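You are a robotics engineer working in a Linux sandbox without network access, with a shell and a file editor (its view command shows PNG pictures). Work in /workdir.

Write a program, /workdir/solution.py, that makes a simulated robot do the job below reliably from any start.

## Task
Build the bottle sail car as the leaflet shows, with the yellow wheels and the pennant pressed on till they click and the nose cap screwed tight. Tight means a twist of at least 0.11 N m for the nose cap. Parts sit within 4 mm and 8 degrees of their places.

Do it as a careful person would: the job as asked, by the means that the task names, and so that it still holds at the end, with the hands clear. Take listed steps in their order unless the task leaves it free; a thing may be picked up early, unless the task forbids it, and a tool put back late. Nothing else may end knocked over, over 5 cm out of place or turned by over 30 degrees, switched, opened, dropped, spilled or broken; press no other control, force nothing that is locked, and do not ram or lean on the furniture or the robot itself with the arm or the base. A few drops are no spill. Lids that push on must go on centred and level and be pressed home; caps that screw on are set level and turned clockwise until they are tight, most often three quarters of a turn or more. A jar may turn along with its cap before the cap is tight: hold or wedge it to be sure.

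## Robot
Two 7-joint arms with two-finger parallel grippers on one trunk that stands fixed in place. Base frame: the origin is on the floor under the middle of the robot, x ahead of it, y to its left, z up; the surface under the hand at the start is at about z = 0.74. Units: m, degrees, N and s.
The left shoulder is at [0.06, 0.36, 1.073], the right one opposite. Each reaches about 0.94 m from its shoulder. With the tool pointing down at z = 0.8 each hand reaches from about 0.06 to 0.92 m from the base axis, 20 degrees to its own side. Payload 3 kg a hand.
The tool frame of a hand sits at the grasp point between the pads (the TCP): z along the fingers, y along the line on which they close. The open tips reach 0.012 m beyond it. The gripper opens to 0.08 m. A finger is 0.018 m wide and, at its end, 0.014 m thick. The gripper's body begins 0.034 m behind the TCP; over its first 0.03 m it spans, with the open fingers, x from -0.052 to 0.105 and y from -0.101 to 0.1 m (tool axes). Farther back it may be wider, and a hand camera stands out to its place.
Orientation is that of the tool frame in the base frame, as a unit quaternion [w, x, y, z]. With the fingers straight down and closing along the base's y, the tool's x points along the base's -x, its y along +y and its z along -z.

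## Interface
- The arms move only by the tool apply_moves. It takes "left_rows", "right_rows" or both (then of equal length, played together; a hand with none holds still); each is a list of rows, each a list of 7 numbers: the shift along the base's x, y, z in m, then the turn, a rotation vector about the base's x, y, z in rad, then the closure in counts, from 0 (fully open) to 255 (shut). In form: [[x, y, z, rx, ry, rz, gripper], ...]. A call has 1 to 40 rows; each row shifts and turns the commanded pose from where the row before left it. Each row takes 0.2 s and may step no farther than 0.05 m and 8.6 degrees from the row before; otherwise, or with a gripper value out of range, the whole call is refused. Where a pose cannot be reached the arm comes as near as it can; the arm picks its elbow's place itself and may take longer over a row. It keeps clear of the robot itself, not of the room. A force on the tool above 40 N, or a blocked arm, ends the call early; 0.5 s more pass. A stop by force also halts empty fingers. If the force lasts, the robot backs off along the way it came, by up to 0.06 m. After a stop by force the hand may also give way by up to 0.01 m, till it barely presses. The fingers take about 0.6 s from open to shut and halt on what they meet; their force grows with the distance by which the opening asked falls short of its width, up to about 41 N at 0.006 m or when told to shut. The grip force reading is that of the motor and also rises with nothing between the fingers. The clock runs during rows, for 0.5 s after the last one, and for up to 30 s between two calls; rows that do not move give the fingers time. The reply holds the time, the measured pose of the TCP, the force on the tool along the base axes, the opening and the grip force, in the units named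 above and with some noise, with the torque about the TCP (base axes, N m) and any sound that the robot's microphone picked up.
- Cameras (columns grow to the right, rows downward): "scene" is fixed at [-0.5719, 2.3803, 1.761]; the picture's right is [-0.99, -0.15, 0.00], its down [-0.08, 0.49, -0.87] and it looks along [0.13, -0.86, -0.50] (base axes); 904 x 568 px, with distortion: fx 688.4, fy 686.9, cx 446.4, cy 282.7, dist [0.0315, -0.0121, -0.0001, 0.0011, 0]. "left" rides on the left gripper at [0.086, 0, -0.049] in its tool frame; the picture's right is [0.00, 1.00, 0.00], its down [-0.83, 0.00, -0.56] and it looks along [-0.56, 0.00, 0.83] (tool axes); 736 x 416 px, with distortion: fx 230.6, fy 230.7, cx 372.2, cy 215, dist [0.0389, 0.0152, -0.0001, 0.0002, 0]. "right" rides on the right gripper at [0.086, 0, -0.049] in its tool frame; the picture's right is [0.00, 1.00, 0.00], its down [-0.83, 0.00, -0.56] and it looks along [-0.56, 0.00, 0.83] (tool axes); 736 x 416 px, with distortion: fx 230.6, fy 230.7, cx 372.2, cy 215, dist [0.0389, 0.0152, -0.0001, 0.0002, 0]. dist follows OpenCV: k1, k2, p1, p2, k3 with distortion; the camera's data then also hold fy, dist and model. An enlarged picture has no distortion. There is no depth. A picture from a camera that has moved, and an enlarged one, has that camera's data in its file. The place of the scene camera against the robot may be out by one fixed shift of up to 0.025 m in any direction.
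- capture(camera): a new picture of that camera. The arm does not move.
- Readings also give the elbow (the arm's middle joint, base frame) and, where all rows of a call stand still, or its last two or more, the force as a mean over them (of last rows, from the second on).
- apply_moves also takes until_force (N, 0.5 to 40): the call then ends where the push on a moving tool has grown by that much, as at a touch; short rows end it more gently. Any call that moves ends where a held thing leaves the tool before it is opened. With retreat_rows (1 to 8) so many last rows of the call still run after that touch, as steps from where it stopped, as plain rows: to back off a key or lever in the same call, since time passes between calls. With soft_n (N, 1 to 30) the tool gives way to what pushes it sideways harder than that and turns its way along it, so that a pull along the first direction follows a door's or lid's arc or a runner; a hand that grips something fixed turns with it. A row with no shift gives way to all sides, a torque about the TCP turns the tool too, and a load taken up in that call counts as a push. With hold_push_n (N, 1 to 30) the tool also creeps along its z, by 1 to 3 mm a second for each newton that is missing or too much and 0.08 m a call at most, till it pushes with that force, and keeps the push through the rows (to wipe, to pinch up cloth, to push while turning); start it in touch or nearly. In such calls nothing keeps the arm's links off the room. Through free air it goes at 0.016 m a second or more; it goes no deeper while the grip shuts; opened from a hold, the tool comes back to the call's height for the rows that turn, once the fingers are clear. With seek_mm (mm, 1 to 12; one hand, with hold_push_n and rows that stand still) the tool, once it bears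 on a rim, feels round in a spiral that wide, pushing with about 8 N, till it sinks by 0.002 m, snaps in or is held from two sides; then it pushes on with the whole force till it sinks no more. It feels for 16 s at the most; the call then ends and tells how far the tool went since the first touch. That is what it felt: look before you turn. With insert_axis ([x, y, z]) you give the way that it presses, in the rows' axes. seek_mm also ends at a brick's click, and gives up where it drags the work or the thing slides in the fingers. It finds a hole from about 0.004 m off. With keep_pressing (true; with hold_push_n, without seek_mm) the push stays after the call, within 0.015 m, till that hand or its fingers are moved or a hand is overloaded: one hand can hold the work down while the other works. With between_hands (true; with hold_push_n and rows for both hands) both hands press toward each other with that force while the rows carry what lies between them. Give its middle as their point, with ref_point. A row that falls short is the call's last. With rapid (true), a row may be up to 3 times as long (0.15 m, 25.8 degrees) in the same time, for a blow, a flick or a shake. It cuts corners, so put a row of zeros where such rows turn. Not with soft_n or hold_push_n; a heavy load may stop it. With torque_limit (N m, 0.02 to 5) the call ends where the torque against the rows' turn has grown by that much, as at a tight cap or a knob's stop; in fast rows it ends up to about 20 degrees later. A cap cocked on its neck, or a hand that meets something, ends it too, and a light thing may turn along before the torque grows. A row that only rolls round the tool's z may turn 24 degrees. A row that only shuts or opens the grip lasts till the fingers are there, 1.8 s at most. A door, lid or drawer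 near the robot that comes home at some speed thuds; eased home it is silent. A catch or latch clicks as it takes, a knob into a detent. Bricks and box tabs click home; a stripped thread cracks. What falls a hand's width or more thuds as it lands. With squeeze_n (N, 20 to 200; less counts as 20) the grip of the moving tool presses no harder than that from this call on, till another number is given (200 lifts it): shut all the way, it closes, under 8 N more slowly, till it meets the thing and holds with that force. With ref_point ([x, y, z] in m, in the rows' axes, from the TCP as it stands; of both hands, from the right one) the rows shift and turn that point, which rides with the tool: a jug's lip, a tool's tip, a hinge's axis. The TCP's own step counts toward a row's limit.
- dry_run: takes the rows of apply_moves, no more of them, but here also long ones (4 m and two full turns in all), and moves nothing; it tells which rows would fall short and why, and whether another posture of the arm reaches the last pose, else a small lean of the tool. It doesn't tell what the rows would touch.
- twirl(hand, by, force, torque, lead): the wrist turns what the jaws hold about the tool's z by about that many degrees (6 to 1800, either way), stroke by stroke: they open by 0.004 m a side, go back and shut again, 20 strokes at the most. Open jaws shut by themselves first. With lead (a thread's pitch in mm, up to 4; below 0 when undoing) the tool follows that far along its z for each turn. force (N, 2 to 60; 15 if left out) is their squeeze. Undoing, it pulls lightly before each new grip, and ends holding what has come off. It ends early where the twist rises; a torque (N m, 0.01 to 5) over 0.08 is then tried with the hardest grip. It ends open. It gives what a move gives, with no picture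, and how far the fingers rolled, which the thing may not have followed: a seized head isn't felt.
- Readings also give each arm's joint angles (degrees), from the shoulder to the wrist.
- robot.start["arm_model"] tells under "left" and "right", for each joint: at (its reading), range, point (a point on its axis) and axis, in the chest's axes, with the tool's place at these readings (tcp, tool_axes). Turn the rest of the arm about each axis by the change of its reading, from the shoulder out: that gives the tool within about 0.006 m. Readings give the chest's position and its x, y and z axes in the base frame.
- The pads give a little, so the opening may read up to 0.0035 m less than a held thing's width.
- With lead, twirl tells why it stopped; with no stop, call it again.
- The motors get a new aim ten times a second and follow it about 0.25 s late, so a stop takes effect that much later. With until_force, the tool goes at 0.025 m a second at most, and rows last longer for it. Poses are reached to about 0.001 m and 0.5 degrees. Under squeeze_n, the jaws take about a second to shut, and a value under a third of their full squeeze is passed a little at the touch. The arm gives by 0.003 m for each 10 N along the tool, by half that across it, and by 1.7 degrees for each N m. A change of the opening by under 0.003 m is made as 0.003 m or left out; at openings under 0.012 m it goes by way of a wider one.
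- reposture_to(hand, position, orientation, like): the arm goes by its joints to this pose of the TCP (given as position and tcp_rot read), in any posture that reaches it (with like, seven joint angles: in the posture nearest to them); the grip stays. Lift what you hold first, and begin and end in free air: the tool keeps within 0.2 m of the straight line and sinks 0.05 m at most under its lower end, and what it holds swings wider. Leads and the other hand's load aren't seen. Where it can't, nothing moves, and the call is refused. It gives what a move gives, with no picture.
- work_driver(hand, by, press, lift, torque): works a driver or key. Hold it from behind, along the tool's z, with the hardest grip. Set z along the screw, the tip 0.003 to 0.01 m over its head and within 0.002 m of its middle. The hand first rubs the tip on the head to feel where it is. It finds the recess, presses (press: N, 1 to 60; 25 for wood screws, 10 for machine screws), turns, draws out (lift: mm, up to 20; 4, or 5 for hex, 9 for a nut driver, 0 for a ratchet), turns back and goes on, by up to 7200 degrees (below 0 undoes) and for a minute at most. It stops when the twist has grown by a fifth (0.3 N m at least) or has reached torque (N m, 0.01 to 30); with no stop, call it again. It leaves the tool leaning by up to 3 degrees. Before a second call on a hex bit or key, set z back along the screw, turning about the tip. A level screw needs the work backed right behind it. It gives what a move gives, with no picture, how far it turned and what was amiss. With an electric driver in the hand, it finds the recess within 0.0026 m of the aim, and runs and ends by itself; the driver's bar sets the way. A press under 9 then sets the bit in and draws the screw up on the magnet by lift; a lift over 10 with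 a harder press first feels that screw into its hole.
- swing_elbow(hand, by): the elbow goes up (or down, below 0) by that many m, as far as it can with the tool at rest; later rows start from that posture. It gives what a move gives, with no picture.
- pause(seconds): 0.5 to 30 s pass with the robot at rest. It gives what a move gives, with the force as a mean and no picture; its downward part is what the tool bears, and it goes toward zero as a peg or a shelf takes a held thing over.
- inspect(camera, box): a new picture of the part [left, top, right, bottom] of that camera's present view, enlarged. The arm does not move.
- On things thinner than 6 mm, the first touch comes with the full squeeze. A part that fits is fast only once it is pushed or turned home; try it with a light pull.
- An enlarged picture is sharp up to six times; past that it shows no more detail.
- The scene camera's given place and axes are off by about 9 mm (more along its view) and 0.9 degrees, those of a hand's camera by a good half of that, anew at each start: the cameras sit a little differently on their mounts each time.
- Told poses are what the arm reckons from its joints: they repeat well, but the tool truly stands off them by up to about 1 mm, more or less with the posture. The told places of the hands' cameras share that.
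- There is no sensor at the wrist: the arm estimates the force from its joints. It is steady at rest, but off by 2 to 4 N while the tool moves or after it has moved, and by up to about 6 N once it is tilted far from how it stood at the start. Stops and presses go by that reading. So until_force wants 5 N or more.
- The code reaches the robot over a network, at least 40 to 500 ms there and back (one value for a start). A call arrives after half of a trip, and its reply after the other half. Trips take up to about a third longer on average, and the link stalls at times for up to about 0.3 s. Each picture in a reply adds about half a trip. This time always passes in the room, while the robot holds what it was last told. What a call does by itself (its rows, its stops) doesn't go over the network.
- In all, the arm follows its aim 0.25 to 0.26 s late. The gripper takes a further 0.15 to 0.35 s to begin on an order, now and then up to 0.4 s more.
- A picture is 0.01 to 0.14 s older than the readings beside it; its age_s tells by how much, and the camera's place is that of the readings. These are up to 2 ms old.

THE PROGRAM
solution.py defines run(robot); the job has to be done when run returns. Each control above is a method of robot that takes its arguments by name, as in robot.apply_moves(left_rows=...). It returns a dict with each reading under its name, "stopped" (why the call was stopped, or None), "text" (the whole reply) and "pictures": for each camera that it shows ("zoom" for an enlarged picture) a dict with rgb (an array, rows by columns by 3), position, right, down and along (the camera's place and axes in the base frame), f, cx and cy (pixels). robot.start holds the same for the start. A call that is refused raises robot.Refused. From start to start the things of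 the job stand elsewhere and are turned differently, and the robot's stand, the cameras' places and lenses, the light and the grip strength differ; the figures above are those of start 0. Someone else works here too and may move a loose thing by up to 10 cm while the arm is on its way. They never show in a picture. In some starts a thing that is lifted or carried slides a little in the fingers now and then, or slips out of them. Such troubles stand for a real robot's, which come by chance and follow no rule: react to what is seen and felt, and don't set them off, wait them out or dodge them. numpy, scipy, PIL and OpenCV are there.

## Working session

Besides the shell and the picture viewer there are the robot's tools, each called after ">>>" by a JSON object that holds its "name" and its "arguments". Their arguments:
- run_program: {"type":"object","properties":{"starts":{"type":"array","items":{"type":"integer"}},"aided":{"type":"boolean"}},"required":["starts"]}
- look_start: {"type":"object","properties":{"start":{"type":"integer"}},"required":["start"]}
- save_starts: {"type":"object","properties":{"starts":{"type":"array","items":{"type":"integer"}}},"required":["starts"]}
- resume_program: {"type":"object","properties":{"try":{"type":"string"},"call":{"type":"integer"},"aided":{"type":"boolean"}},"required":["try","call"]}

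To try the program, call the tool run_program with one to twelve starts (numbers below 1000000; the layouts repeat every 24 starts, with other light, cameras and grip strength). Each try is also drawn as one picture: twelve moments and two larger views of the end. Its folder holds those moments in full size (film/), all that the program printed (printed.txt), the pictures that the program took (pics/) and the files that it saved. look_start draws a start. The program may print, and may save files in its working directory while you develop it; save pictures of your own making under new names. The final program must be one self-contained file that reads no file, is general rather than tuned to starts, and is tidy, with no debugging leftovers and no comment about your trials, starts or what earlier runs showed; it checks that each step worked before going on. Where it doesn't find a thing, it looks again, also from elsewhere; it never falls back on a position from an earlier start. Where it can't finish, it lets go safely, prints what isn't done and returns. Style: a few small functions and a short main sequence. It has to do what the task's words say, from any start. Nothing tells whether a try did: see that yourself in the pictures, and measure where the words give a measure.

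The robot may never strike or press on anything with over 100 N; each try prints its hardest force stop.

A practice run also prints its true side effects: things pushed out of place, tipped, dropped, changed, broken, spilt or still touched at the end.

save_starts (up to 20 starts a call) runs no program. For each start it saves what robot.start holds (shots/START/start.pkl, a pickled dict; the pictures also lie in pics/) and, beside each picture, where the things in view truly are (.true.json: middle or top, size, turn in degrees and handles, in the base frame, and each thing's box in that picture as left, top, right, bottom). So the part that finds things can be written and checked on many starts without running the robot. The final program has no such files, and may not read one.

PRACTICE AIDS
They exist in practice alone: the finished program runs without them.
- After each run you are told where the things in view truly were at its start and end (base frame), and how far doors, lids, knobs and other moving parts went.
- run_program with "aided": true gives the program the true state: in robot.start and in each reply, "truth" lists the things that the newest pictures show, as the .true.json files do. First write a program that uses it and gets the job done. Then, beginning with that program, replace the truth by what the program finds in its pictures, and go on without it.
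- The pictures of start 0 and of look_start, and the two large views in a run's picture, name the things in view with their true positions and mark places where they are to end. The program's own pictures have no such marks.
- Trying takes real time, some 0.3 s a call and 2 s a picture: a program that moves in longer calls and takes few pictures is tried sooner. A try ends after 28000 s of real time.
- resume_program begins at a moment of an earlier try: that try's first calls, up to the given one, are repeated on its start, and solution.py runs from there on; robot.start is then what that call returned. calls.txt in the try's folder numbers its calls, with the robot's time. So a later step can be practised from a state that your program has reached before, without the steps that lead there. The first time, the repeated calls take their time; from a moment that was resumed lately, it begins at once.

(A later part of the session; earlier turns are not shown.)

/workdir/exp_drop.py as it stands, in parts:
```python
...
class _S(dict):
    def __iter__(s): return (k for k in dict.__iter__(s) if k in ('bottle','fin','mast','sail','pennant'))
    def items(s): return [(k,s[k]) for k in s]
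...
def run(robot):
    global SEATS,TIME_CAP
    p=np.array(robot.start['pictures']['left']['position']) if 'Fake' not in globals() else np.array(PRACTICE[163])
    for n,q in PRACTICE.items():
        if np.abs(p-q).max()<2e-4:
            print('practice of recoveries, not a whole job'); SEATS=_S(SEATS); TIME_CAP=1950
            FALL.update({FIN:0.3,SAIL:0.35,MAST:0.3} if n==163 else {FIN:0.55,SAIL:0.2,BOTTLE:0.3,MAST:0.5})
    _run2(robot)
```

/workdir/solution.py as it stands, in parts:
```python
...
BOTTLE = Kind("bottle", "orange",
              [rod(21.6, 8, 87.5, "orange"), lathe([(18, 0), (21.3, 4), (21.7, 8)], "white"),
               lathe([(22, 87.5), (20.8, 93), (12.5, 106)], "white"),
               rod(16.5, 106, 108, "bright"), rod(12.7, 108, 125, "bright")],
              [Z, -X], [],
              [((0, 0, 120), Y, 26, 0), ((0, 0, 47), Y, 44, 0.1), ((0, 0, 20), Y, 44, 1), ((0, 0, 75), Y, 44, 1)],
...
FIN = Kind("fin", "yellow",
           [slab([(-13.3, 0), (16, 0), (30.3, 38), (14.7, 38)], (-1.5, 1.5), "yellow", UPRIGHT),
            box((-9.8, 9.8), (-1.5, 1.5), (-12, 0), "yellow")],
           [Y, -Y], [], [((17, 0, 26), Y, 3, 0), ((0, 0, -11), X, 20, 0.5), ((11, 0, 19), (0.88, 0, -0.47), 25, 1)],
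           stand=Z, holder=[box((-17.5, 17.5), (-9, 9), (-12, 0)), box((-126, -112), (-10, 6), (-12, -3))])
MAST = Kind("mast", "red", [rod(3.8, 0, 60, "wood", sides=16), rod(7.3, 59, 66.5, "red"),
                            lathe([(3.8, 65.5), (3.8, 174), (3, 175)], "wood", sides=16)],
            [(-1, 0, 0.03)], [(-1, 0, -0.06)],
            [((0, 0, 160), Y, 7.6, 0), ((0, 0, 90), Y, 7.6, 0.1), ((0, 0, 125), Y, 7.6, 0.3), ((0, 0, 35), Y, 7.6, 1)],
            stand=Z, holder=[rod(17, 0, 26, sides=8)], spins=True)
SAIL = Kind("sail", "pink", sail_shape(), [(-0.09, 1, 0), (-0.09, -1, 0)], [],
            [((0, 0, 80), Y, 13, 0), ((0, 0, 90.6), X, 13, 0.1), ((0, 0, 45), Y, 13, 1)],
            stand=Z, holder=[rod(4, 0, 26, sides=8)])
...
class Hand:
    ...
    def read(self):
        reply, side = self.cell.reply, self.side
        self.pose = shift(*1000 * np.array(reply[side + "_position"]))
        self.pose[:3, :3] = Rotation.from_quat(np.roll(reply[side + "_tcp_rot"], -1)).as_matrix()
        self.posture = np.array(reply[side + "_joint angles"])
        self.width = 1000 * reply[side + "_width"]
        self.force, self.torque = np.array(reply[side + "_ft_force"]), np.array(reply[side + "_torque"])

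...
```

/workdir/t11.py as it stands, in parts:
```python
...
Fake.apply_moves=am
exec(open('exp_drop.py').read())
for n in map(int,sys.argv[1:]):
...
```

```bash
cd /workdir && cat src/i_assembly.py src/j_main.py
```

```text
# ---------------------------------------------------------------- assembling

TIGHT = 0.2  # a twist, in N m, that is safely above that of a tight cap


def mouth_of(cell, seat):
    """Where a part first meets its seat."""
    return place_of(cell.seat_pose(seat)) + (seat.stroke + seat.kind.corners[:, 2].min()) * way_out(cell, seat)


def loose_parts(cell, kind):
    """The loose parts of a kind, the handiest first."""
    parts = [thing for thing in cell.all(kind) if thing not in cell.built.values()]
    if not parts:
        raise Trouble(f"no {kind.name} is in sight")
    return sorted(parts, key=lambda part: (part.carrier is None, np.linalg.norm(part.middle - cell.car.middle)))


def seat_reaches(cell, part, seat, car_pose, spins=(0,)):
    """The ways in which the hands can bring a part to its seat when the car stands in a given pose."""
    motion = car_pose @ inv(cell.car.pose)
    pose, way = motion @ cell.seat_pose(seat), motion[:3, :3] @ way_out(cell, seat) * (seat.stroke + 15)
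    if not seat.side:
        return [Reach(hand, part, pose @ turn(z=spin), 10, None, way, (), car_pose, cost=2 * bool(spin))
                for hand in cell.hands for spin in spins]
    hand, holding = getattr(cell, seat.side), car_pose @ seat.hold
    beside = hand.other if hand.other.held is cell.car else Stance(holding, hand.other.arm.solve(holding)[0][0], 60)
    return [Reach(hand, part, pose, 10, car_pose @ seat.tool, way, swings(seat, pose), car_pose, beside)]


def fetch_for(cell, seat, car_pose, spins=(0,)):
    part = loose_parts(cell, seat.kind)[0]
    return part, fetch(cell, part, lambda: seat_reaches(cell, part, seat, car_pose, spins))


def tool_at(plan, part, seat, out):
    """The tool's pose that has the part so far out of its seat."""
    cell = plan.hand.cell
    return shift(*out * way_out(cell, seat)) @ tool_for(part, cell.seat_pose(seat), plan.end)


def sight(hand, part, seat):
    """Measures a part and what it goes onto. The other hand's camera helps, unless the bottle is in its way."""
    cell, base = hand.cell, hand.cell.built[seat.base]
    points = np.vstack([part.corners, mouth_of(cell, seat) + 35 * np.r_[np.eye(3), -np.eye(3)]])
    riders = [] if base is cell.car else cell.group(base)[1:]
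    measure([hand] + [hand.other] * (part.kind is not CAP), [part] + family(base) + riders, points)


def stand_by(plan):
    """Brings a held part near its seat, ahead of the other hand."""
    travel(plan.hand, shift(*30 * plan.goal[:3, 2] + 20 * Z) @ plan.end)


def line_up(plan, part, seat):
    """Brings a held part to just before its seat. A seat near the table is come to from a little above."""
    hand, cell = plan.hand, plan.hand.cell
    travel(hand, shift(z=12 * bool(seat.side)) @ tool_at(plan, part, seat, seat.stroke + 15))
    if seat.hold is None:
        take_vantage(hand.other, mouth_of(cell, seat) + 7 * Z, 280, avoid=[hand.eye], elevations=(5, 20, 35),
                     targets=[part, cell.built[seat.base]])
    sight(hand, part, seat)
    home, near, far = (tool_at(plan, part, seat, out) for out in (0, seat.stroke + 4, seat.stroke + 15))
    if min(Room(hand, hand.width, hand.other).at(tool, hand.posture) for tool in (home, near)) < -4:
        raise Trouble(f"the {part.kind.name} has slid too far in the fingers")
    hand.way_back = far
    hand.go(near, 4, 2)
    sight(hand, part, seat)


def slide_in(plan, part, seat, short=0.0):
    """Slides a lined-up part in, up to short of home. If it meets the rim, it is tried again a little aside."""
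    hand, cell = plan.hand, plan.hand.cell
    across = swung(np.eye(4), Z, way_out(cell, seat))[:3, :2]
    for aside in ((0, 0), (0, 0), (1, 0), (-1, 0), (0, 1), (0, -1)):
        before, inside = (shift(*across @ aside) @ tool_at(plan, part, seat, seat.stroke + out) for out in (2.5, -7))
        hand.follow([before] + line(before, inside, 1.2), until_force=6)
        for attempt in range(4):
            sight(hand, part, seat)
            out, off = standing(cell, part, seat)
            if attempt and out < short + 2.2 and off < 3:
                return
            if attempt == 3 or out > seat.stroke - 2.2 or off > 2.5:
                break
            hand.go(tool_at(plan, part, seat, short - 0.5), 4, until_force=7 + 1.5 * attempt)
        hand.go(tool_at(plan, part, seat, seat.stroke + 4), 4, 2)
        sight(hand, part, seat)
    hand.shunned.append(plan.end)
    raise Trouble(f"the {part.kind.name} does not go in")


def leave(hand, part, name):
    """Lets go of a part in its seat."""
    cell, seat = hand.cell, SEATS[name]
    part.ride(cell.built[seat.base])
    part.offset, cell.built[name] = seat.pose, part
    if part in cell.lost:
        cell.note(part)
    let_go(hand, 10)


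def push(plan, part, seat, limit):
    """Pushes a lined-up part on, bit by bit, till it clicks or the force is at the limit. Tells the arms' give."""
    hand, cell = plan.hand, plan.hand.cell
    way, idle, clicks = way_out(cell, seat), hand.force, cell.clicks
    start, pushed = standing(cell, part, seat)[0], 0
    while cell.clicks == clicks and (hand.force - idle) @ way < limit and pushed < start + 3 + 1.3 * limit:
        step = 3 if limit > 20 and (hand.force - idle) @ way < 10 else 1.5
        pushed += step
        hand.follow([shift(*-step * way) @ hand.pose] * 3)
    return pushed - start + standing(cell, part, seat)[0]


def press_on(plan, part, name):
    """Presses a lined-up part on till it clicks, and lets go of it. Each further go at a part may press harder."""
    hand, cell, seat = plan.hand, plan.hand.cell, SEATS[name]
    clicks = cell.clicks
    try:
        give = push(plan, part, seat, min(25 + 3 * len(part.shunned), 34))
        hand.follow([shift(*give * way_out(cell, seat)) @ hand.pose] * 3)
    finally:  # a part that has clicked is on, even if a grip slipped at that moment
        if cell.clicks > clicks:
            leave(hand, part, name)
    if cell.clicks == clicks:
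        raise Trouble(f"the {name} did not click")


def lay_ready(cell, axle, seat, car_pose, area):
    """Sees to it that an axle lies where the left hand alone can take it straight to its seat."""
    ends, side = seat_reaches(cell, axle, seat, car_pose), car_pose[1, 3] + 120
    if axle.middle[1] < side or not plan_grip(starts_for(cell, axle), ends).hand:
        spots = (spot for _, spot in stops_for(cell, axle, AXLE.stops[:1], near=(600, side + 250), keep_out=area)
                 if spot[1, 3] > side + 30 and plan_grip([Reach(cell.left, axle, spot)], ends).hand)
        move(cell, axle, list(itertools.islice(spots, 6)))


def fit_axles(cell, name):
    """The right hand holds the chassis just above the table while the left one slides the axles in."""
    car, (place, area) = cell.car, make_room(cell, AXLES + WHEELS, 180)
    raised, names = shift(z=15) @ place, [name for name in AXLES if name not in cell.built]

    def wanted():
        return [Reach(cell.right, car, raised, like=raised @ BY_POSTS, motions=[place @ TIPPED @ inv(raised)])]

    holding = inv(raised) @ prepare(cell, car, wanted).end
    for axle, name in zip(loose_parts(cell, AXLE), names):
        if not axle.carrier and not car.carrier:
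            lay_ready(cell, axle, SEATS[name]._replace(hold=holding), raised, area)
    carry = fetch(cell, car, wanted)
    travel(cell.right, raised @ inv(car.offset))
    for name in names:
        axle, plan = fetch_for(cell, SEATS[name], car.pose)
        line_up(plan, axle, SEATS[name])
        slide_in(plan, axle, SEATS[name])
        leave(cell.left, axle, name)
    park(cell.left)
    put(carry._replace(goal=settled(cell, car, place)), car)


def levelled(car):
    """The car's pose when it is tipped up level about its red wheels and clear of the table."""
    pose = swung(car.pose, Z, Z, moved(car.pose, (0, -30.5, -21)))
    return shift(z=TABLE + 24 - pose[2, 3]) @ pose


def fit_wheel(cell, name):
    """The left hand holds an axle level by its red wheel while the right one presses a yellow wheel on."""
    car, seat, holder = cell.car, SEATS[name], cell.left
    station(cell, WHEELS, 180)
    wheel, plan = fetch_for(cell, seat, levelled(car))
    stand_by(plan)
    hold(holder, cell.built[seat.base], seat.hold, plan, levelled(car) @ inv(car.pose))
    car.ride(holder)
    holder.go(levelled(car) @ inv(car.offset), 3, 2)
    measure([holder], family(cell.built[seat.base]))
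    line_up(plan, wheel, seat)
    plan.hand.follow([tool_at(plan, wheel, seat, seat.stroke + 2)] * 3)
    press_on(plan, wheel, name)
    park(plan.hand)
    holder.go(shift(z=TABLE + 21 - cell.seat_pose(seat)[2, 3]) @ holder.pose)
    let_go(holder)


def screw_tight(hand, cap, seat):
    """Turns the cap clockwise till the last five strokes have on average ended tight. Tells whether they did.

    The twist of a stroke is what the two hands feel go when the jaws open.
    """
    holder, axis, start, twists = hand.other, hand.cell.seat_pose(seat), hand.pose, []
    out = max(0, standing(hand.cell, cap, seat)[0] - 0.5)
    while True:
        stop = hand.follow([axis @ shift(z=-0.6) @ turn(z=-angle) @ inv(axis) @ hand.pose
                            for angle in range(0, STROKE + 1, 5)], torque_limit=0.4)
        strain = hand.torque - holder.torque
        hand.set_jaws(40)
        twists.append(0.4 if "torque" in (stop or "") else (strain - hand.torque + holder.torque) @ axis[:3, 2] / 2)
        hand.go(shift(*-min(0.3 * len(twists), out) * axis[:3, 2]) @ start, 20, 7)
        tight = sum(twists[-5:]) / 5 > TIGHT
        if tight or len(twists) == 32:
            return tight
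        if not hand.pinch(CAP, 32):
            hand.cell.lose(cap)
            raise Trouble("the cap has come off")


def start_cap(cell, cap, seat):
    """Gets the cap onto the neck and into the left hand, ready for a stroke, and the bottle into the right one."""
    hand, bottle = cell.left, cell.built["bottle"]
    if cap.carrier is bottle:
        hold(cell.right, bottle, seat.hold)
        hold(hand, cap, inv(cell.car.pose) @ swings(seat, cell.seat_pose(seat))[0] @ cell.car.pose @ seat.tool)
        return
    _, plan = fetch_for(cell, seat, cell.car.pose)
    stand_by(plan)
    hold(cell.right, bottle, seat.hold, plan)
    plan = plan._replace(end=swings(seat, cell.seat_pose(seat))[0] @ plan.end)
    line_up(plan, cap, seat)
    slide_in(plan, cap, seat, 5.5)
    push(plan, cap, seat, 4)
    sight(hand, cap, seat)
    cap.ride(bottle)


def fit_cap(cell, name):
    """The right hand holds the bottle while the left one screws the cap on."""
    seat, hand, cap = SEATS[name], cell.left, loose_parts(cell, CAP)[0]
    station(cell, [name], -90)
    start_cap(cell, cap, seat)
    tight = screw_tight(hand, cap, seat)
    cap.offset = shift(z=1) @ seat.pose
    measure([hand], family(cap))
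    if standing(cell, cap, seat)[0] > 2.8:
        hand.pinch(CAP, 32)
        cap.ride(hand)
        hand.way_back = shift(*25 * way_out(cell, seat)) @ hand.pose
        raise Trouble("the cap does not screw down")
    if not tight:
        print("The cap is screwed down, but it may not be tight.")
    leave(hand, cap, name)
    let_go(cell.right)


def fit_from_above(cell, name):
    """Lowers a part into its seat while the other hand's camera watches.

    A part for the mast that can't be brought pointing aft is set on it pointing elsewhere, and taken anew from there.
    """
    seat, short = SEATS[name], 3 * (name == "pennant")
    if name == "bottle" or shyness(stand_of(cell.car), cell.shunned):
        station(cell, ["cap"], -90)
    part, plan = fetch_for(cell, seat, cell.car.pose, range(0, 360, 30) if seat.base == "mast" else (0,))
    if gap_between(plan.goal, cell.seat_pose(seat))[1] > 15 and not part.kind.spins:
        loosely = seat._replace(pose=inv(cell.built["mast"].pose) @ plan.goal)
        line_up(plan, part, loosely)
        slide_in(plan, part, loosely, short)
        part.ride(cell.built["mast"])
        let_go(plan.hand, 10)
        part, plan = fetch_for(cell, seat, cell.car.pose)
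    line_up(plan, part, seat)
    slide_in(plan, part, seat, short)
    if short:
        press_on(plan, part, name)
    else:
        leave(plan.hand, part, name)


def set_right(cell, name):
    """Takes hold of a part that has shifted or turned in its seat, and moves it back."""
    part, seat = cell.built[name], SEATS[name]
    plan = plan_grip(*([Reach(hand, part, pose, 10, way=0 * Z) for hand in cell.hands]
                       for pose in (part.pose, cell.seat_pose(seat))))
    if not plan.hand:
        raise Trouble(f"the {name} can't be set right")
    if grasp(plan, part):
        hand, lift = plan.hand, shift(z=1.5 * (name == "sail"))  # off its collar, or the mast would turn along
        goal = spun_like(part.kind, cell.seat_pose(seat), part.pose) @ inv(part.pose) @ hand.pose
        hand.follow([lift @ pose for pose in [hand.pose] * 2 + line(hand.pose, goal, 2, 3)] + [goal] * 3)
        part.offset = seat.pose
        let_go(hand, 10)


def look_over(cell):
    """Measures the car from two sides. Returns the names of the parts that don't show where they were."""
    parts = cell.group(cell.car)
    for hand in cell.hands:
        take_vantage(hand, cell.car.middle + 60 * Z, 330, avoid=[hand.other.eye], targets=parts)
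    hits = dict(zip(parts, measure(cell.hands, parts, np.vstack([part.corners for part in parts]))))
    return [name for name, part in cell.built.items() if hits[part].sum() < 0.3 * (len(hits[part]) - 10)]


def trace_bottle(cell):
    """Finds by its cap how far the bottle has slid forward in its cradle."""
    bottle, cap = cell.built["bottle"], cell.built["cap"]
    caps = [Thing(CAP, cell.seat_pose(SEATS["bottle"]) @ shift(z=out) @ cap.offset) for out in range(0, 70, 2)]
    views = [hand.view([each.middle for each in caps], 25) for hand in cell.hands]
    best = max(caps, key=lambda each: sum(Match(view, each, 3, []).support() for view in views))
    bottle.pose = best.pose @ inv(cap.offset)


def check_over(cell):
    """Looks the built car over, and sets right what is askew."""
    for _ in range(6):
        survey(cell)
        if "cap" in (unseen := look_over(cell)):
            trace_bottle(cell)
            unseen = look_over(cell)
        askew = [name for name in ("bottle", "fin", "pennant", "sail")
                 if name in cell.built and max(misfit(cell.built[name], cell.seat_pose(SEATS[name])) / (3, 4)) > 1]
        if askew:
            set_right(cell, askew[0])
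        elif unseen:
            raise Trouble(f"the {unseen[0]} does not show in its seat")
        else:
            return
    raise Trouble(f"the {askew[0]} stays askew")


# ---------------------------------------------------------------- the job

PATIENCE = 1500  # for how many seconds a step is tried again


def set_aside(hand):
    """Sets the part in a hand down, to be taken another way. It is kept only if there is no proper way to do so."""
    cell, thing = hand.cell, hand.held
    thing.shunned.append(grips_on(thing)[-1].tool)
    try:
        measure([hand], [thing])
        if (plan := plan_rest(cell, thing, [Holding(hand)], thing.middle[:2])).hand:
            put(plan, thing)
    except Trouble as trouble:
        print(trouble)
        if hand.held:
            lower(hand)


def recover(cell):
    """Backs both hands out of whatever was under way."""
    for hand in cell.hands:
        if hand.held and hand.width < 1.5:
            cell.lose(hand.held)
        if hand.held and hand.way_back is not None:
            hand.go(hand.way_back, 3, 2)
            hand.way_back = None
    for hand in sorted(cell.hands, key=lambda hand: hand.held is cell.car):
        if hand.held is cell.car:
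            lower(hand)
        elif hand.gripping and not hand.held:
            let_go(hand)
    for hand in cell.hands:
        if hand.held:
            set_aside(hand)


def check_axles(cell):
    """Looks whether the axles that have no yellow wheel yet are still in the car, if there is a doubt about it."""
    for name in AXLES:
        axle = cell.built.get(name)
        if axle and axle.vague and cell.group(axle) == [axle]:
            axle.vague = False
            if not still_there(cell, axle):
                cell.lose(cell.built.pop(name))
    if cell.lost:
        survey(cell)


def fill(cell, last):
    """Fills the seats that are empty, in their order, up to a given one."""
    while last not in cell.built:
        survey(cell)
        check_axles(cell)
        name = next(name for name in SEATS if name not in cell.built)
        {AXLE: fit_axles, WHEEL: fit_wheel, CAP: fit_cap}.get(SEATS[name].kind, fit_from_above)(cell, name)


def persist(cell, step, *arguments):
    """Does a step, and after trouble backs off and does it again. Tells whether it worked in the end."""
    deadline, cell.alarms = cell.reply["t"] + PATIENCE, 0
    for attempt in range(10):
        if cell.reply["t"] > deadline:
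            break
        try:
            if attempt:
                recover(cell)
            step(cell, *arguments)
            return True
        except Trouble as trouble:
            print(f"{trouble}; backing off")
            if isinstance(trouble, NoRoom) or attempt % 4 == 3:
                cell.shunned.append(stand_of(cell.car))
    return False


def stand_clear(cell):
    """Leaves the hands empty, open and away from the car."""
    for hand in cell.hands:
        if hand.held:
            lower(hand)
    for hand in cell.hands:
        park(hand)


def run(robot):
    cell = Cell(robot)
    steps = [(get_bearings, KIT[:3], (400, 380, 360, 340), (55, 70)),
             (get_bearings, KIT, (320, 300, 280, 170, 150), (30, 45, 65)),
             *((fill, name) for name in SEATS),
             (check_over,)]
    checked = all(persist(cell, *step) for step in steps)
    persist(cell, stand_clear)
    missing = [name for name in SEATS if name not in cell.built] + ["the last check"] * (not checked)
    print("Not done: " + ", ".join(missing) if missing else "The sail car is built.")
```

```bash
cd /workdir && python - <<'E'
s=open('exp_drop.py').read()
s=s.replace("('bottle','fin','mast','sail','pennant')","('fin',)").replace("TIME_CAP=1950","TIME_CAP=760")
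s=s.replace("{FIN:0.3,SAIL:0.35,MAST:0.3} if n==163 else {FIN:0.55,SAIL:0.2,BOTTLE:0.3,MAST:0.5}","{FIN:0.3} if n==163 else {FIN:0.55}")
open('exp_drop.py','w').write(s)
E
cat dev.py | head -80; python mk.py exp_drop.py && python -m py_compile solution.py && python -m pyflakes solution.py | head
```

```text
# ======== dev only
import pickle, base64, time, os
np.set_printoptions(precision=1, suppress=True, linewidth=200)
_N=[0]; _CELL=[None]; _LOG=[None]
def log(*a):
    if _LOG[0] is None: _LOG[0]=open('log.txt' if 'Fake' not in globals() else '/tmp/log.txt','w')
    print('%6.1f'%(_CELL[0].reply['t'] if _CELL[0] else 0),*a,file=_LOG[0],flush=True)
def six(T): return step_between(np.eye(4),T)
def draw(view,things,scene):
    im=(np.clip(view.rgb,0,1)**0.85*255).astype(np.uint8).copy()
    bodies=[b for t in {*scene,*things} for b in t.bodies()]
    for t in things:
        m=Match(view,t,1.0,bodies)
        for p,o,s in zip(view.pixels(moved(t.pose,m.points)),m.offsets,m.strengths):
            ok=abs(o)<max(1.2,0.6*m.scale)
            cv2.circle(im,tuple((p*16).round().astype(int)),16,(0,255,0) if ok and s>0.2 else (255,255,0) if ok else (255,0,0),-1,cv2.LINE_AA,4)
    return im[::-1,::-1]
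_fit=fit
def fit(doubts,views,scene,reach,*a,**k):
    before=[t.pose for t in doubts]; t0=time.process_time()
    if _CELL[0] is not None and not getattr(fit,'quiet',False) and 'Fake' not in globals():
        T=list({*scene,*doubts}); ix=lambda c: T.index(c) if c in T else None
        loose=a[0] if a else ()
        pickle.dump(dict(things=[(t.kind.name,t.pose,ix(t.carrier)) for t in T],doubts=[(ix(t),d) for t,d in doubts.items()],reach=reach,play=tuple(a[1]),wider=a[2] if len(a)>2 else None,
            views=[dict(told=v.told,camera=v.camera,f=v.f,centre=v.centre,loose=v in loose,gains=getattr(v,'gains',np.ones(3)),blockers=[(s.corners,p) for s,p in v.blockers]) for v in views]),open(f'fit{_N[0]+1:03d}.pkl','wb'))
    r=_fit(doubts,views,scene,reach,*a,**k)
    if _CELL[0] is not None and not getattr(fit,'quiet',False):
        _N[0]+=1; dt=time.process_time()-t0
        log(f'  fit#{_N[0]} ({dt:.1f}s)',*[f'{t.kind.name} {s.sum()/max(len(s),1):.2f}/{len(s)} d={step_between(b,t.pose)}' for t,b,s in zip(doubts,before,r[1])])
        cv2.imwrite(f'fit{_N[0]:03d}.jpg',np.hstack([draw(v,list(doubts),scene) for v in views[-2:]])[...,::-1])
    return r
_V=[]
def vdict(v): return dict(told=v.told,camera=v.mounted,f=v.f,centre=v.centre,gains=v.gains,blockers=[(s.corners,p) for s,p in v.blockers])
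_vi=View.__init__
def _v(self,picture,mount=np.eye(4),gains=np.ones(3),blockers=()): _vi(self,picture,mount,gains,blockers); self.gains=gains; _V.append(self); del _V[:-4]
View.__init__=_v
_POST=open('postures.txt' if 'Fake' not in globals() and not os.path.exists('src') else '/dev/null','w')
_call=Cell.call; _init=Cell.__init__
def _i(self,robot): _init(self,robot); _CELL[0]=self; self.n=0; self.ready=False; resume(self)
class Cap(Exception): pass
TIME_CAP=3000
def _c(self,control,**a):
    if self.reply['t']>TIME_CAP and 'Fake' not in globals(): raise Cap()
    if control=='swing_elbow': log('swing from',getattr(self,a['hand']).posture,place_of(getattr(self,a['hand']).pose))
    try: _call(self,control,**a)
    except Trouble: log('SLIP/REFUSED',self.reply['text'][-200:].replace('\n',' | ')); raise
    r=self.reply
    if 'Fake' not in globals():
        for h in self.hands:
            if h.side+'_rows' in a: print(h.side,r['t'],*h.posture,*h.pose[:3].ravel().round(4),*h.force,*h.torque,*h.other.force,*h.other.torque,file=_POST,flush=True)
    extra={k:v for k,v in r.items() if k not in ('stops so far','text','pictures','t','stopped','truth') and not k.startswith(('left','right','chest'))}
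    opts={k:v for k,v in a.items() if not k.endswith('_rows')}
    if control=='swing_elbow': log('SWING',a,getattr(self,a['hand']).posture,'sag %.0f'%getattr(self,a['hand']).sag(getattr(self,a['hand']).posture,getattr(self,a['hand']).pose),place_of(getattr(self,a['hand']).pose),r['text'][:100].replace('\n',' | '))
    if 'click' in r.get('text','') or 'crack' in r.get('text','') or 'thud' in r.get('text',''): log('TEXT',r['text'][-300:].replace('\n',' | '))
    if r['stopped'] or extra or opts:
        for h in self.hands:
            if h.side+'_rows' in a: log('    ',h.side[0],len(a[h.side+'_rows']),opts,place_of(h.pose),'w%.1f'%h.width,'F',h.force,'M',r[h.side+'_torque'],r['stopped'] or '',extra or '')
_ask=Cell.ask
def _a(self,control,**a):
    r=_ask(self,control,**a)
    if control=='dry_run' and 'short' in r['text']: log('   DRY',len(list(a.values())[0]),r['text'][:170])
    return r
Cell.ask=_a; Cell.__init__=_i; Cell.call=_c
KINDS={k.name:k for k in list(globals().values()) if isinstance(k,Kind)}; KINDS.update({k.holder.name:k.holder for k in KINDS.values() if k.holder})
def show(a):
    if isinstance(a,Thing): return a.kind.name
    if isinstance(a,Hand): return a.side
    if isinstance(a,Plan): return 'plan(inf)' if a.hand is None else f'plan({a.hand.side} c={a.cost:.2f} w={a.width} at {place_of(a.start).round()} z{a.start[:3,2]} x{a.start[:3,0]} -> {place_of(a.end).round()} z{a.end[:3,2]} x{a.end[:3,0]})'
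    if isinstance(a,np.ndarray) and a.shape==(4,4): return f'pose{place_of(a).round()} h{heading(a[:3,0]):.0f}'
    if isinstance(a,(str,int,float,bool)): return str(a)
    if isinstance(a,(list,tuple)) and not isinstance(a,Seat): return '['+' '.join(map(show,a))+']'
    return ''
def traced(name):
    f=globals()[name]
    def g(*a,**k):
        log(name,*[show(x) for x in a]); t=time.process_time()
        try: r=f(*a,**k)
        except Trouble as e: log(name,'TROUBLE',e); raise
python3.13: No module named pyflakes
```

```bash
cd /workdir && cat src/h_handling.py
```

```text
# ---------------------------------------------------------------- handling

def lay_flat(cell, thing):
    """Lays the model of a thin thing that lies on the floor right onto it. Tells whether the thing is such a one."""
    heights = thing.corners[:, 2] - cell.floor(thing.middle)
    if thin := thing.carrier is None and -3.5 < heights.min() and heights.max() < 6.5:
        up = max(thing.kind.stops, key=lambda up: up @ thing.pose[2, :3])
        thing.pose = settled(cell, thing, swung(thing.pose, up, Z, thing.middle))
    return thin


def grasp(plan, thing):
    """Shuts the jaws on a thing. Tells False if a close look shows that the plan has to be made anew."""
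    hand, expected, opening = plan.hand, thing.pose, min(80, plan.width + plan.opening)
    if not hand.other.gripping:
        park(hand.other)
    hand.set_jaws(opening)
    travel(hand, plan.start @ shift(z=-45))
    measure([hand] + [hand.other] * (thing is hand.other.held), family(thing))
    if max(misfit(thing, expected) / (4, 4)) > 1:
        return False
    thin = lay_flat(hand.cell, thing)  # then the fingertips have to touch the floor
    tool = spun_like(thing.kind, thing.pose, expected) @ inv(expected) @ plan.start
    hand.go(tool @ shift(z=-20))
    hand.go(shift(z=-3 * thin) @ tool, 2 if thin else 4, until_force=6 if thin else 8)
    if gap_between(hand.pose, tool)[0] > 3.5 or not hand.pinch(thing.kind, plan.width):
        hand.set_jaws(opening)
        hand.go(tool @ shift(z=-45), 10)
        hand.shunned.append(tool)
        thing.vague = True
        raise Trouble(f"the jaws did not get round the {thing.kind.name}")
    return True


def way_off(cell, thing):
    """The shift that takes a thing clear of where it lies and of what overhangs it, or of the seat it is stuck in."""
    if isinstance(thing.carrier, Thing):
        seat = cell.next_seat
        return (seat.stroke + 12 - standing(cell, thing, seat)[0]) * way_out(cell, seat)
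    if thing.carrier or holder_of(cell, thing):
        return 42 * Z * (thing.carrier is None)
    others = np.vstack([other.skin for other in cell.things if other not in cell.group(thing)])
    above, points = cKDTree(others[others[:, 2] > thing.corners[:, 2].max()]), thing.skin[:, None]
    ways = [turn(z=towards)[:3, :3] @ (aside, 0, 42) for aside in (0, 20, 40) for towards in range(0, 360, 45)]
    return max(ways, key=lambda way: min(6, above.query(points + np.outer(np.linspace(0.25, 1.5, 8), way),
                                                        distance_upper_bound=6)[0].min()))


def take(plan, thing):
    """Takes a thing up, or from the other hand. Tells False if the plan has to be made anew."""
    hand, carrier = plan.hand, thing.carrier
    if carrier is hand:
        return True
    if not grasp(plan, thing):
        return False
    lifted = shift(*way_off(hand.cell, thing)) @ hand.pose
    thing.ride(hand)
    thing.vague = False
    if carrier is hand.other:
        let_go(carrier, 7)
        make_way(carrier)
    elif hand.go(lifted, 8):
        raise Trouble(f"the {thing.kind.name} did not come up")
    expected = thing.pose
    measure([hand], [thing])
    return max(misfit(thing, expected) / (5, 6)) < 1


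def let_go(hand, opening=12):
    """Opens the jaws wider than what they last gripped, and draws the hand back."""
    if hand.held:
        hand.held.ride(None)
    hand.way_back = None
    hand.set_jaws(min(80, max(hand.width, hand.span) + opening))
    hand.go(hand.pose @ shift(z=-45), 10)


def put(plan, thing):
    """Sets a held thing down."""
    hand = plan.hand
    travel(hand, shift(z=30) @ tool_for(thing, plan.goal, plan.end))
    measure([hand], [thing])
    tool = tool_for(thing, plan.goal, hand.pose)
    tips = moved(tool, hand_skin(round(hand.width + 12)))
    tool[2, 3] += max(0, 3 - (tips[:, 2] - hand.cell.floor(tips)).min())
    hand.follow(line(hand.pose, shift(z=5) @ tool, 5) + line(shift(z=5) @ tool, shift(z=-0.5) @ tool, 2), until_force=7)
    let_go(hand)
    measure([hand], [thing])


def lower(hand):
    """Lowers the held thing, however it lies in the hand, till it touches the table, and lets go of it."""
    cell, thing = hand.cell, hand.held
    spots = [] if thing is cell.car else stops_for(cell, thing, thing.kind.stops, near=thing.middle[:2])[:6]
    for _, spot in spots:
        above = shift(*(moved(spot, thing.kind.middle) - thing.middle)[:2]) @ hand.pose
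        if legs := route(hand, above):
            travel(hand, above, legs)
            break
    hand.go(shift(z=TABLE - moved(hand.pose, hand_skin(80))[:, 2].min()) @ hand.pose, 4, until_force=6)
    let_go(hand)
    thing.pose, thing.vague = settled(cell, thing, thing.pose), True


def nudge(cell, thing):
    """Pushes a thing that can't be gripped where it lies towards more room."""
    plan = plan_nudge(cell, thing)
    if not plan.hand:
        thing.vague = True
        raise NoRoom(f"the {thing.kind.name} can't be reached")
    hand = plan.hand
    park(hand.other)
    hand.set_jaws(0)
    travel(hand, shift(z=45) @ plan.start)
    hand.shunned.append(plan.start)
    if not hand.go(plan.start, 4, until_force=7):
        hand.go(plan.end, 4, until_force=7)
    hand.go(shift(*10 * unit(place_of(plan.start) - place_of(plan.end)) + 50 * Z) @ hand.pose, 10)
    hand.set_jaws(80)
    cell.lose(thing)
    survey(cell)


def starts_for(cell, thing):
    """The reaches from which a thing can be taken where it is, with less room round the fingers if need be."""
    busy = next((Stance(hand.pose, hand.posture, hand.width + 7) for hand in cell.hands if hand.held), None)
    way = way_off(cell, thing)
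    for opening in (OPENING, NARROW):
        reaches = [Reach(hand, thing, thing.pose, opening, way=way, beside=busy) for hand in cell.free_hands]
        if thing.carrier in cell.hands:
            return [Holding(thing.carrier)] + reaches
        if feasible(reaches):
            return reaches
    return []


def next_move(cell, thing, starts, ends):
    """The next move that brings a thing nearer to one of the ends: its name and its plan."""
    if (plan := plan_grip(starts, ends)).hand:
        return "straight", plan
    if not feasible(ends):
        raise NoRoom(f"there is no room to place the {thing.kind.name}")
    firsts = starts[:1] if thing.carrier in cell.hands else starts
    spare = all(hand.held in (None, thing) for hand in cell.hands)
    if (plan := plan_regrip(cell, thing, firsts, ends)).hand:
        return "set down", plan
    if spare and (plan := plan_meeting(cell, thing, firsts, ends)).hand:
        return "hold up", plan
    stops = handy_stops(cell, thing, ends)
    if (plan := plan_grip(starts, stops)).hand:
        return "set down", plan
    if spare and (plan := plan_meeting(cell, thing, firsts, stops)).hand:
        return "hold up", plan
    if (plan := plan_rest(cell, thing, firsts)).hand or thing.carrier or thing is cell.car:
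        return "set down", plan
    return "lower", plan_grip(starts, starts)


def prepare(cell, thing, wanted):
    """Moves a thing on till one grip brings it straight to one of the wanted reaches. Returns the plan for that."""
    for _ in range(9):
        if thing.vague and thing.carrier is None:
            study(cell, thing)
        lay_flat(cell, thing)
        starts, ends = starts_for(cell, thing), [end for end in wanted() if end.hand.held in (None, thing)]
        name, plan = next_move(cell, thing, starts, ends) if starts else (None, Plan(np.inf))
        if name == "straight":
            return plan
        if not plan.hand:
            if thing.carrier or len(cell.free_hands) < 2:
                break
            nudge(cell, thing)
        elif take(plan, thing):
            if name == "hold up":
                travel(plan.hand, tool_for(thing, plan.goal, plan.end))
                measure([plan.hand], [thing])
            elif name == "lower":
                lower(plan.hand)
            else:
                put(plan, thing)
    if thing.carrier in cell.hands:
        lower(thing.carrier)
    raise Trouble(f"no grip on the {thing.kind.name} serves")


def fetch(cell, thing, wanted):
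    """Gets a thing into a hand with a grip that suits one of the wanted reaches."""
    for _ in range(5):
        plan = prepare(cell, thing, wanted)
        if take(plan, thing):
            return plan
    raise Trouble(f"the {thing.kind.name} keeps shifting")


def move(cell, thing, poses):
    """Sets a thing down in the handiest of some poses."""
    put(fetch(cell, thing, lambda: [Reach(hand, thing, pose) for hand in cell.hands for pose in poses]), thing)


def make_room(cell, names, yaw):
    """Chooses where the car is to stand for some steps and clears that place.

    Returns the car's pose there, and the room that is taken up.
    """
    pose, area, in_way = plan_work_place(cell, [SEATS[name] for name in names], yaw)
    for thing in in_way:
        near = (thing.middle[:2] + (MIDDLE[0], np.copysign(450, thing.middle[1] - pose[1, 3]))) / 2
        up = max(thing.kind.stops, key=lambda up: unit(up) @ thing.pose[2, :3])
        move(cell, thing, [spot for _, spot in stops_for(cell, thing, [up], near=near, keep_out=area)[:8]])
    return pose, area


def station(cell, names, yaw):
    """Has the car stand where there is room for some steps."""
    pose, _ = make_room(cell, names, yaw)
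    if max(gap_between(swung(cell.car.pose, Z, Z), pose) / (25, 4)) > 1 or cell.car.pose[2, 2] < 0.9:
        move(cell, cell.car, [settled(cell, cell.car, pose)])


def hold(hand, thing, like, partner=None, motion=np.eye(4)):
    """Takes hold of a part of the car, with a tool pose like one that is given in the chassis' frame.

    There has to be room for a motion of the car, and after it for the end of the other hand's plan.
    """
    beside = partner and Stance(inv(motion) @ partner.end, partner.hand.arm.solve(partner.end)[0][0], partner.width)
    for _ in range(3):
        reach = Reach(hand, thing, thing.pose, OPENING, hand.cell.car.pose @ like, 0 * Z, [motion], beside=beside)
        plan = plan_grip([reach], [reach])
        if plan.hand and grasp(plan, thing):
            return
    raise NoRoom(f"the {thing.kind.name} can't be held")
```

>>> {"name": "run_program", "arguments": {"starts": [163,171], "aided": true}}

```text
start 163: the program ran to its end; ended at 644 s after 349 calls; force stops 1, the hardest at 40 N; side effects: none; picture: runs/036_start163/film.png
truly, at the start (base frame, m): car chassis middle [0.775, 0.047, 0.762], turned -89.0 degrees; wheel axle middle [0.694, 0.446, 0.77], turned -82.0 degrees; wheel axle middle [0.705, 0.372, 0.77], turned -82.0 degrees; body bottle middle [0.849, 0.197, 0.802], turned 12.0 degrees; sail mast middle [0.839, -0.305, 0.837], turned -84.0 degrees; striped sail middle [0.815, -0.189, 0.794], turned -84.0 degrees; tail fin middle [0.71, -0.297, 0.774], turned -84.0 degrees; cap wheel middle [0.815, 0.465, 0.77], turned -82.0 degrees; cap wheel middle [0.826, 0.391, 0.77], turned -82.0 degrees; nose cap middle [0.605, -0.006, 0.746], turned 14.0 degrees; mast pennant middle [0.655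, -0.374, 0.749], turned -166.0 degrees; sail car second parts board middle [0.759, -0.233, 0.757], turned -84.0 degrees; sail car first parts board middle [0.757, 0.379, 0.756], turned -82.0 degrees
truly, at the end (base frame, m): car chassis middle [0.726, 0.094, 0.762], turned -91.0 degrees; wheel axle middle [0.694, 0.446, 0.77], turned -82.0 degrees; wheel axle middle [0.705, 0.372, 0.77], turned -82.0 degrees; body bottle middle [0.849, 0.197, 0.802], turned 12.0 degrees; sail mast middle [0.841, -0.306, 0.836], turned -84.0 degrees; striped sail middle [0.814, -0.189, 0.794], turned -84.0 degrees; tail fin middle [0.725, 0.003, 0.782], turned -91.0 degrees; cap wheel middle [0.815, 0.465, 0.77], turned -82.0 degrees; cap wheel middle [0.826, 0.391, 0.77], turned -82.0 degrees; nose cap middle [0.605, -0.006, 0.746], turned 14.0 degrees; mast pennant middle [0.655, -0.374, 0.749], turned -165.0 degrees
practice of recoveries, not a whole job
the chassis is not where it was; backing off
let fall on purpose; backing off
the jaws did not get round the fin; backing off
The sail car is built.

start 171: the program ran to its end; ended at 775 s after 379 calls; force stops 0; side effects: none; picture: runs/036_start171/film.png
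truly, at the start (base frame, m): car chassis middle [0.753, 0.017, 0.762], turned -70.0 degrees; wheel axle middle [0.78, 0.355, 0.77], turned -95.0 degrees; wheel axle middle [0.773, 0.281, 0.77], turned -95.0 degrees; body bottle middle [0.646, 0.278, 0.802], turned 60.0 degrees; sail mast middle [0.836, -0.331, 0.837], turned -86.0 degrees; striped sail middle [0.813, -0.214, 0.794], turned -86.0 degrees; tail fin middle [0.706, -0.32, 0.774], turned -86.0 degrees; cap wheel middle [0.903, 0.346, 0.77], turned -95.0 degrees; cap wheel middle [0.896, 0.271, 0.77], turned -95.0 degrees; nose cap middle [0.744, 0.169, 0.755], turned -158.0 degrees; mast pennant middle [0.644, -0.125, 0.748], turned -163.0 degrees; sail car second parts board middle [0.756, -0.258, 0.757], turned -86.0 degrees; sail car first parts board middle [0.826, 0.276, 0.756], turned -95.0 degrees
truly, at the end (base frame, m): car chassis middle [0.753, 0.017, 0.762], turned -70.0 degrees; wheel axle middle [0.78, 0.355, 0.77], turned -95.0 degrees; wheel axle middle [0.773, 0.281, 0.77], turned -95.0 degrees; body bottle middle [0.646, 0.278, 0.802], turned 60.0 degrees; sail mast middle [0.837, -0.332, 0.836], turned -86.0 degrees; striped sail middle [0.813, -0.214, 0.794], turned -86.0 degrees; tail fin middle [0.779, -0.218, 0.751], turned -109.0 degrees; cap wheel middle [0.903, 0.346, 0.77], turned -95.0 degrees; cap wheel middle [0.896, 0.271, 0.77], turned -95.0 degrees; nose cap middle [0.744, 0.169, 0.755], turned -158.0 degrees; mast pennant middle [0.644, -0.125, 0.748], turned -163.0 degrees
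practice of recoveries, not a whole job
let fall on purpose; backing off
the fin is not where it was; backing off
the fin is not where it was; backing off
DEV CAP; not done: ['fin']
```

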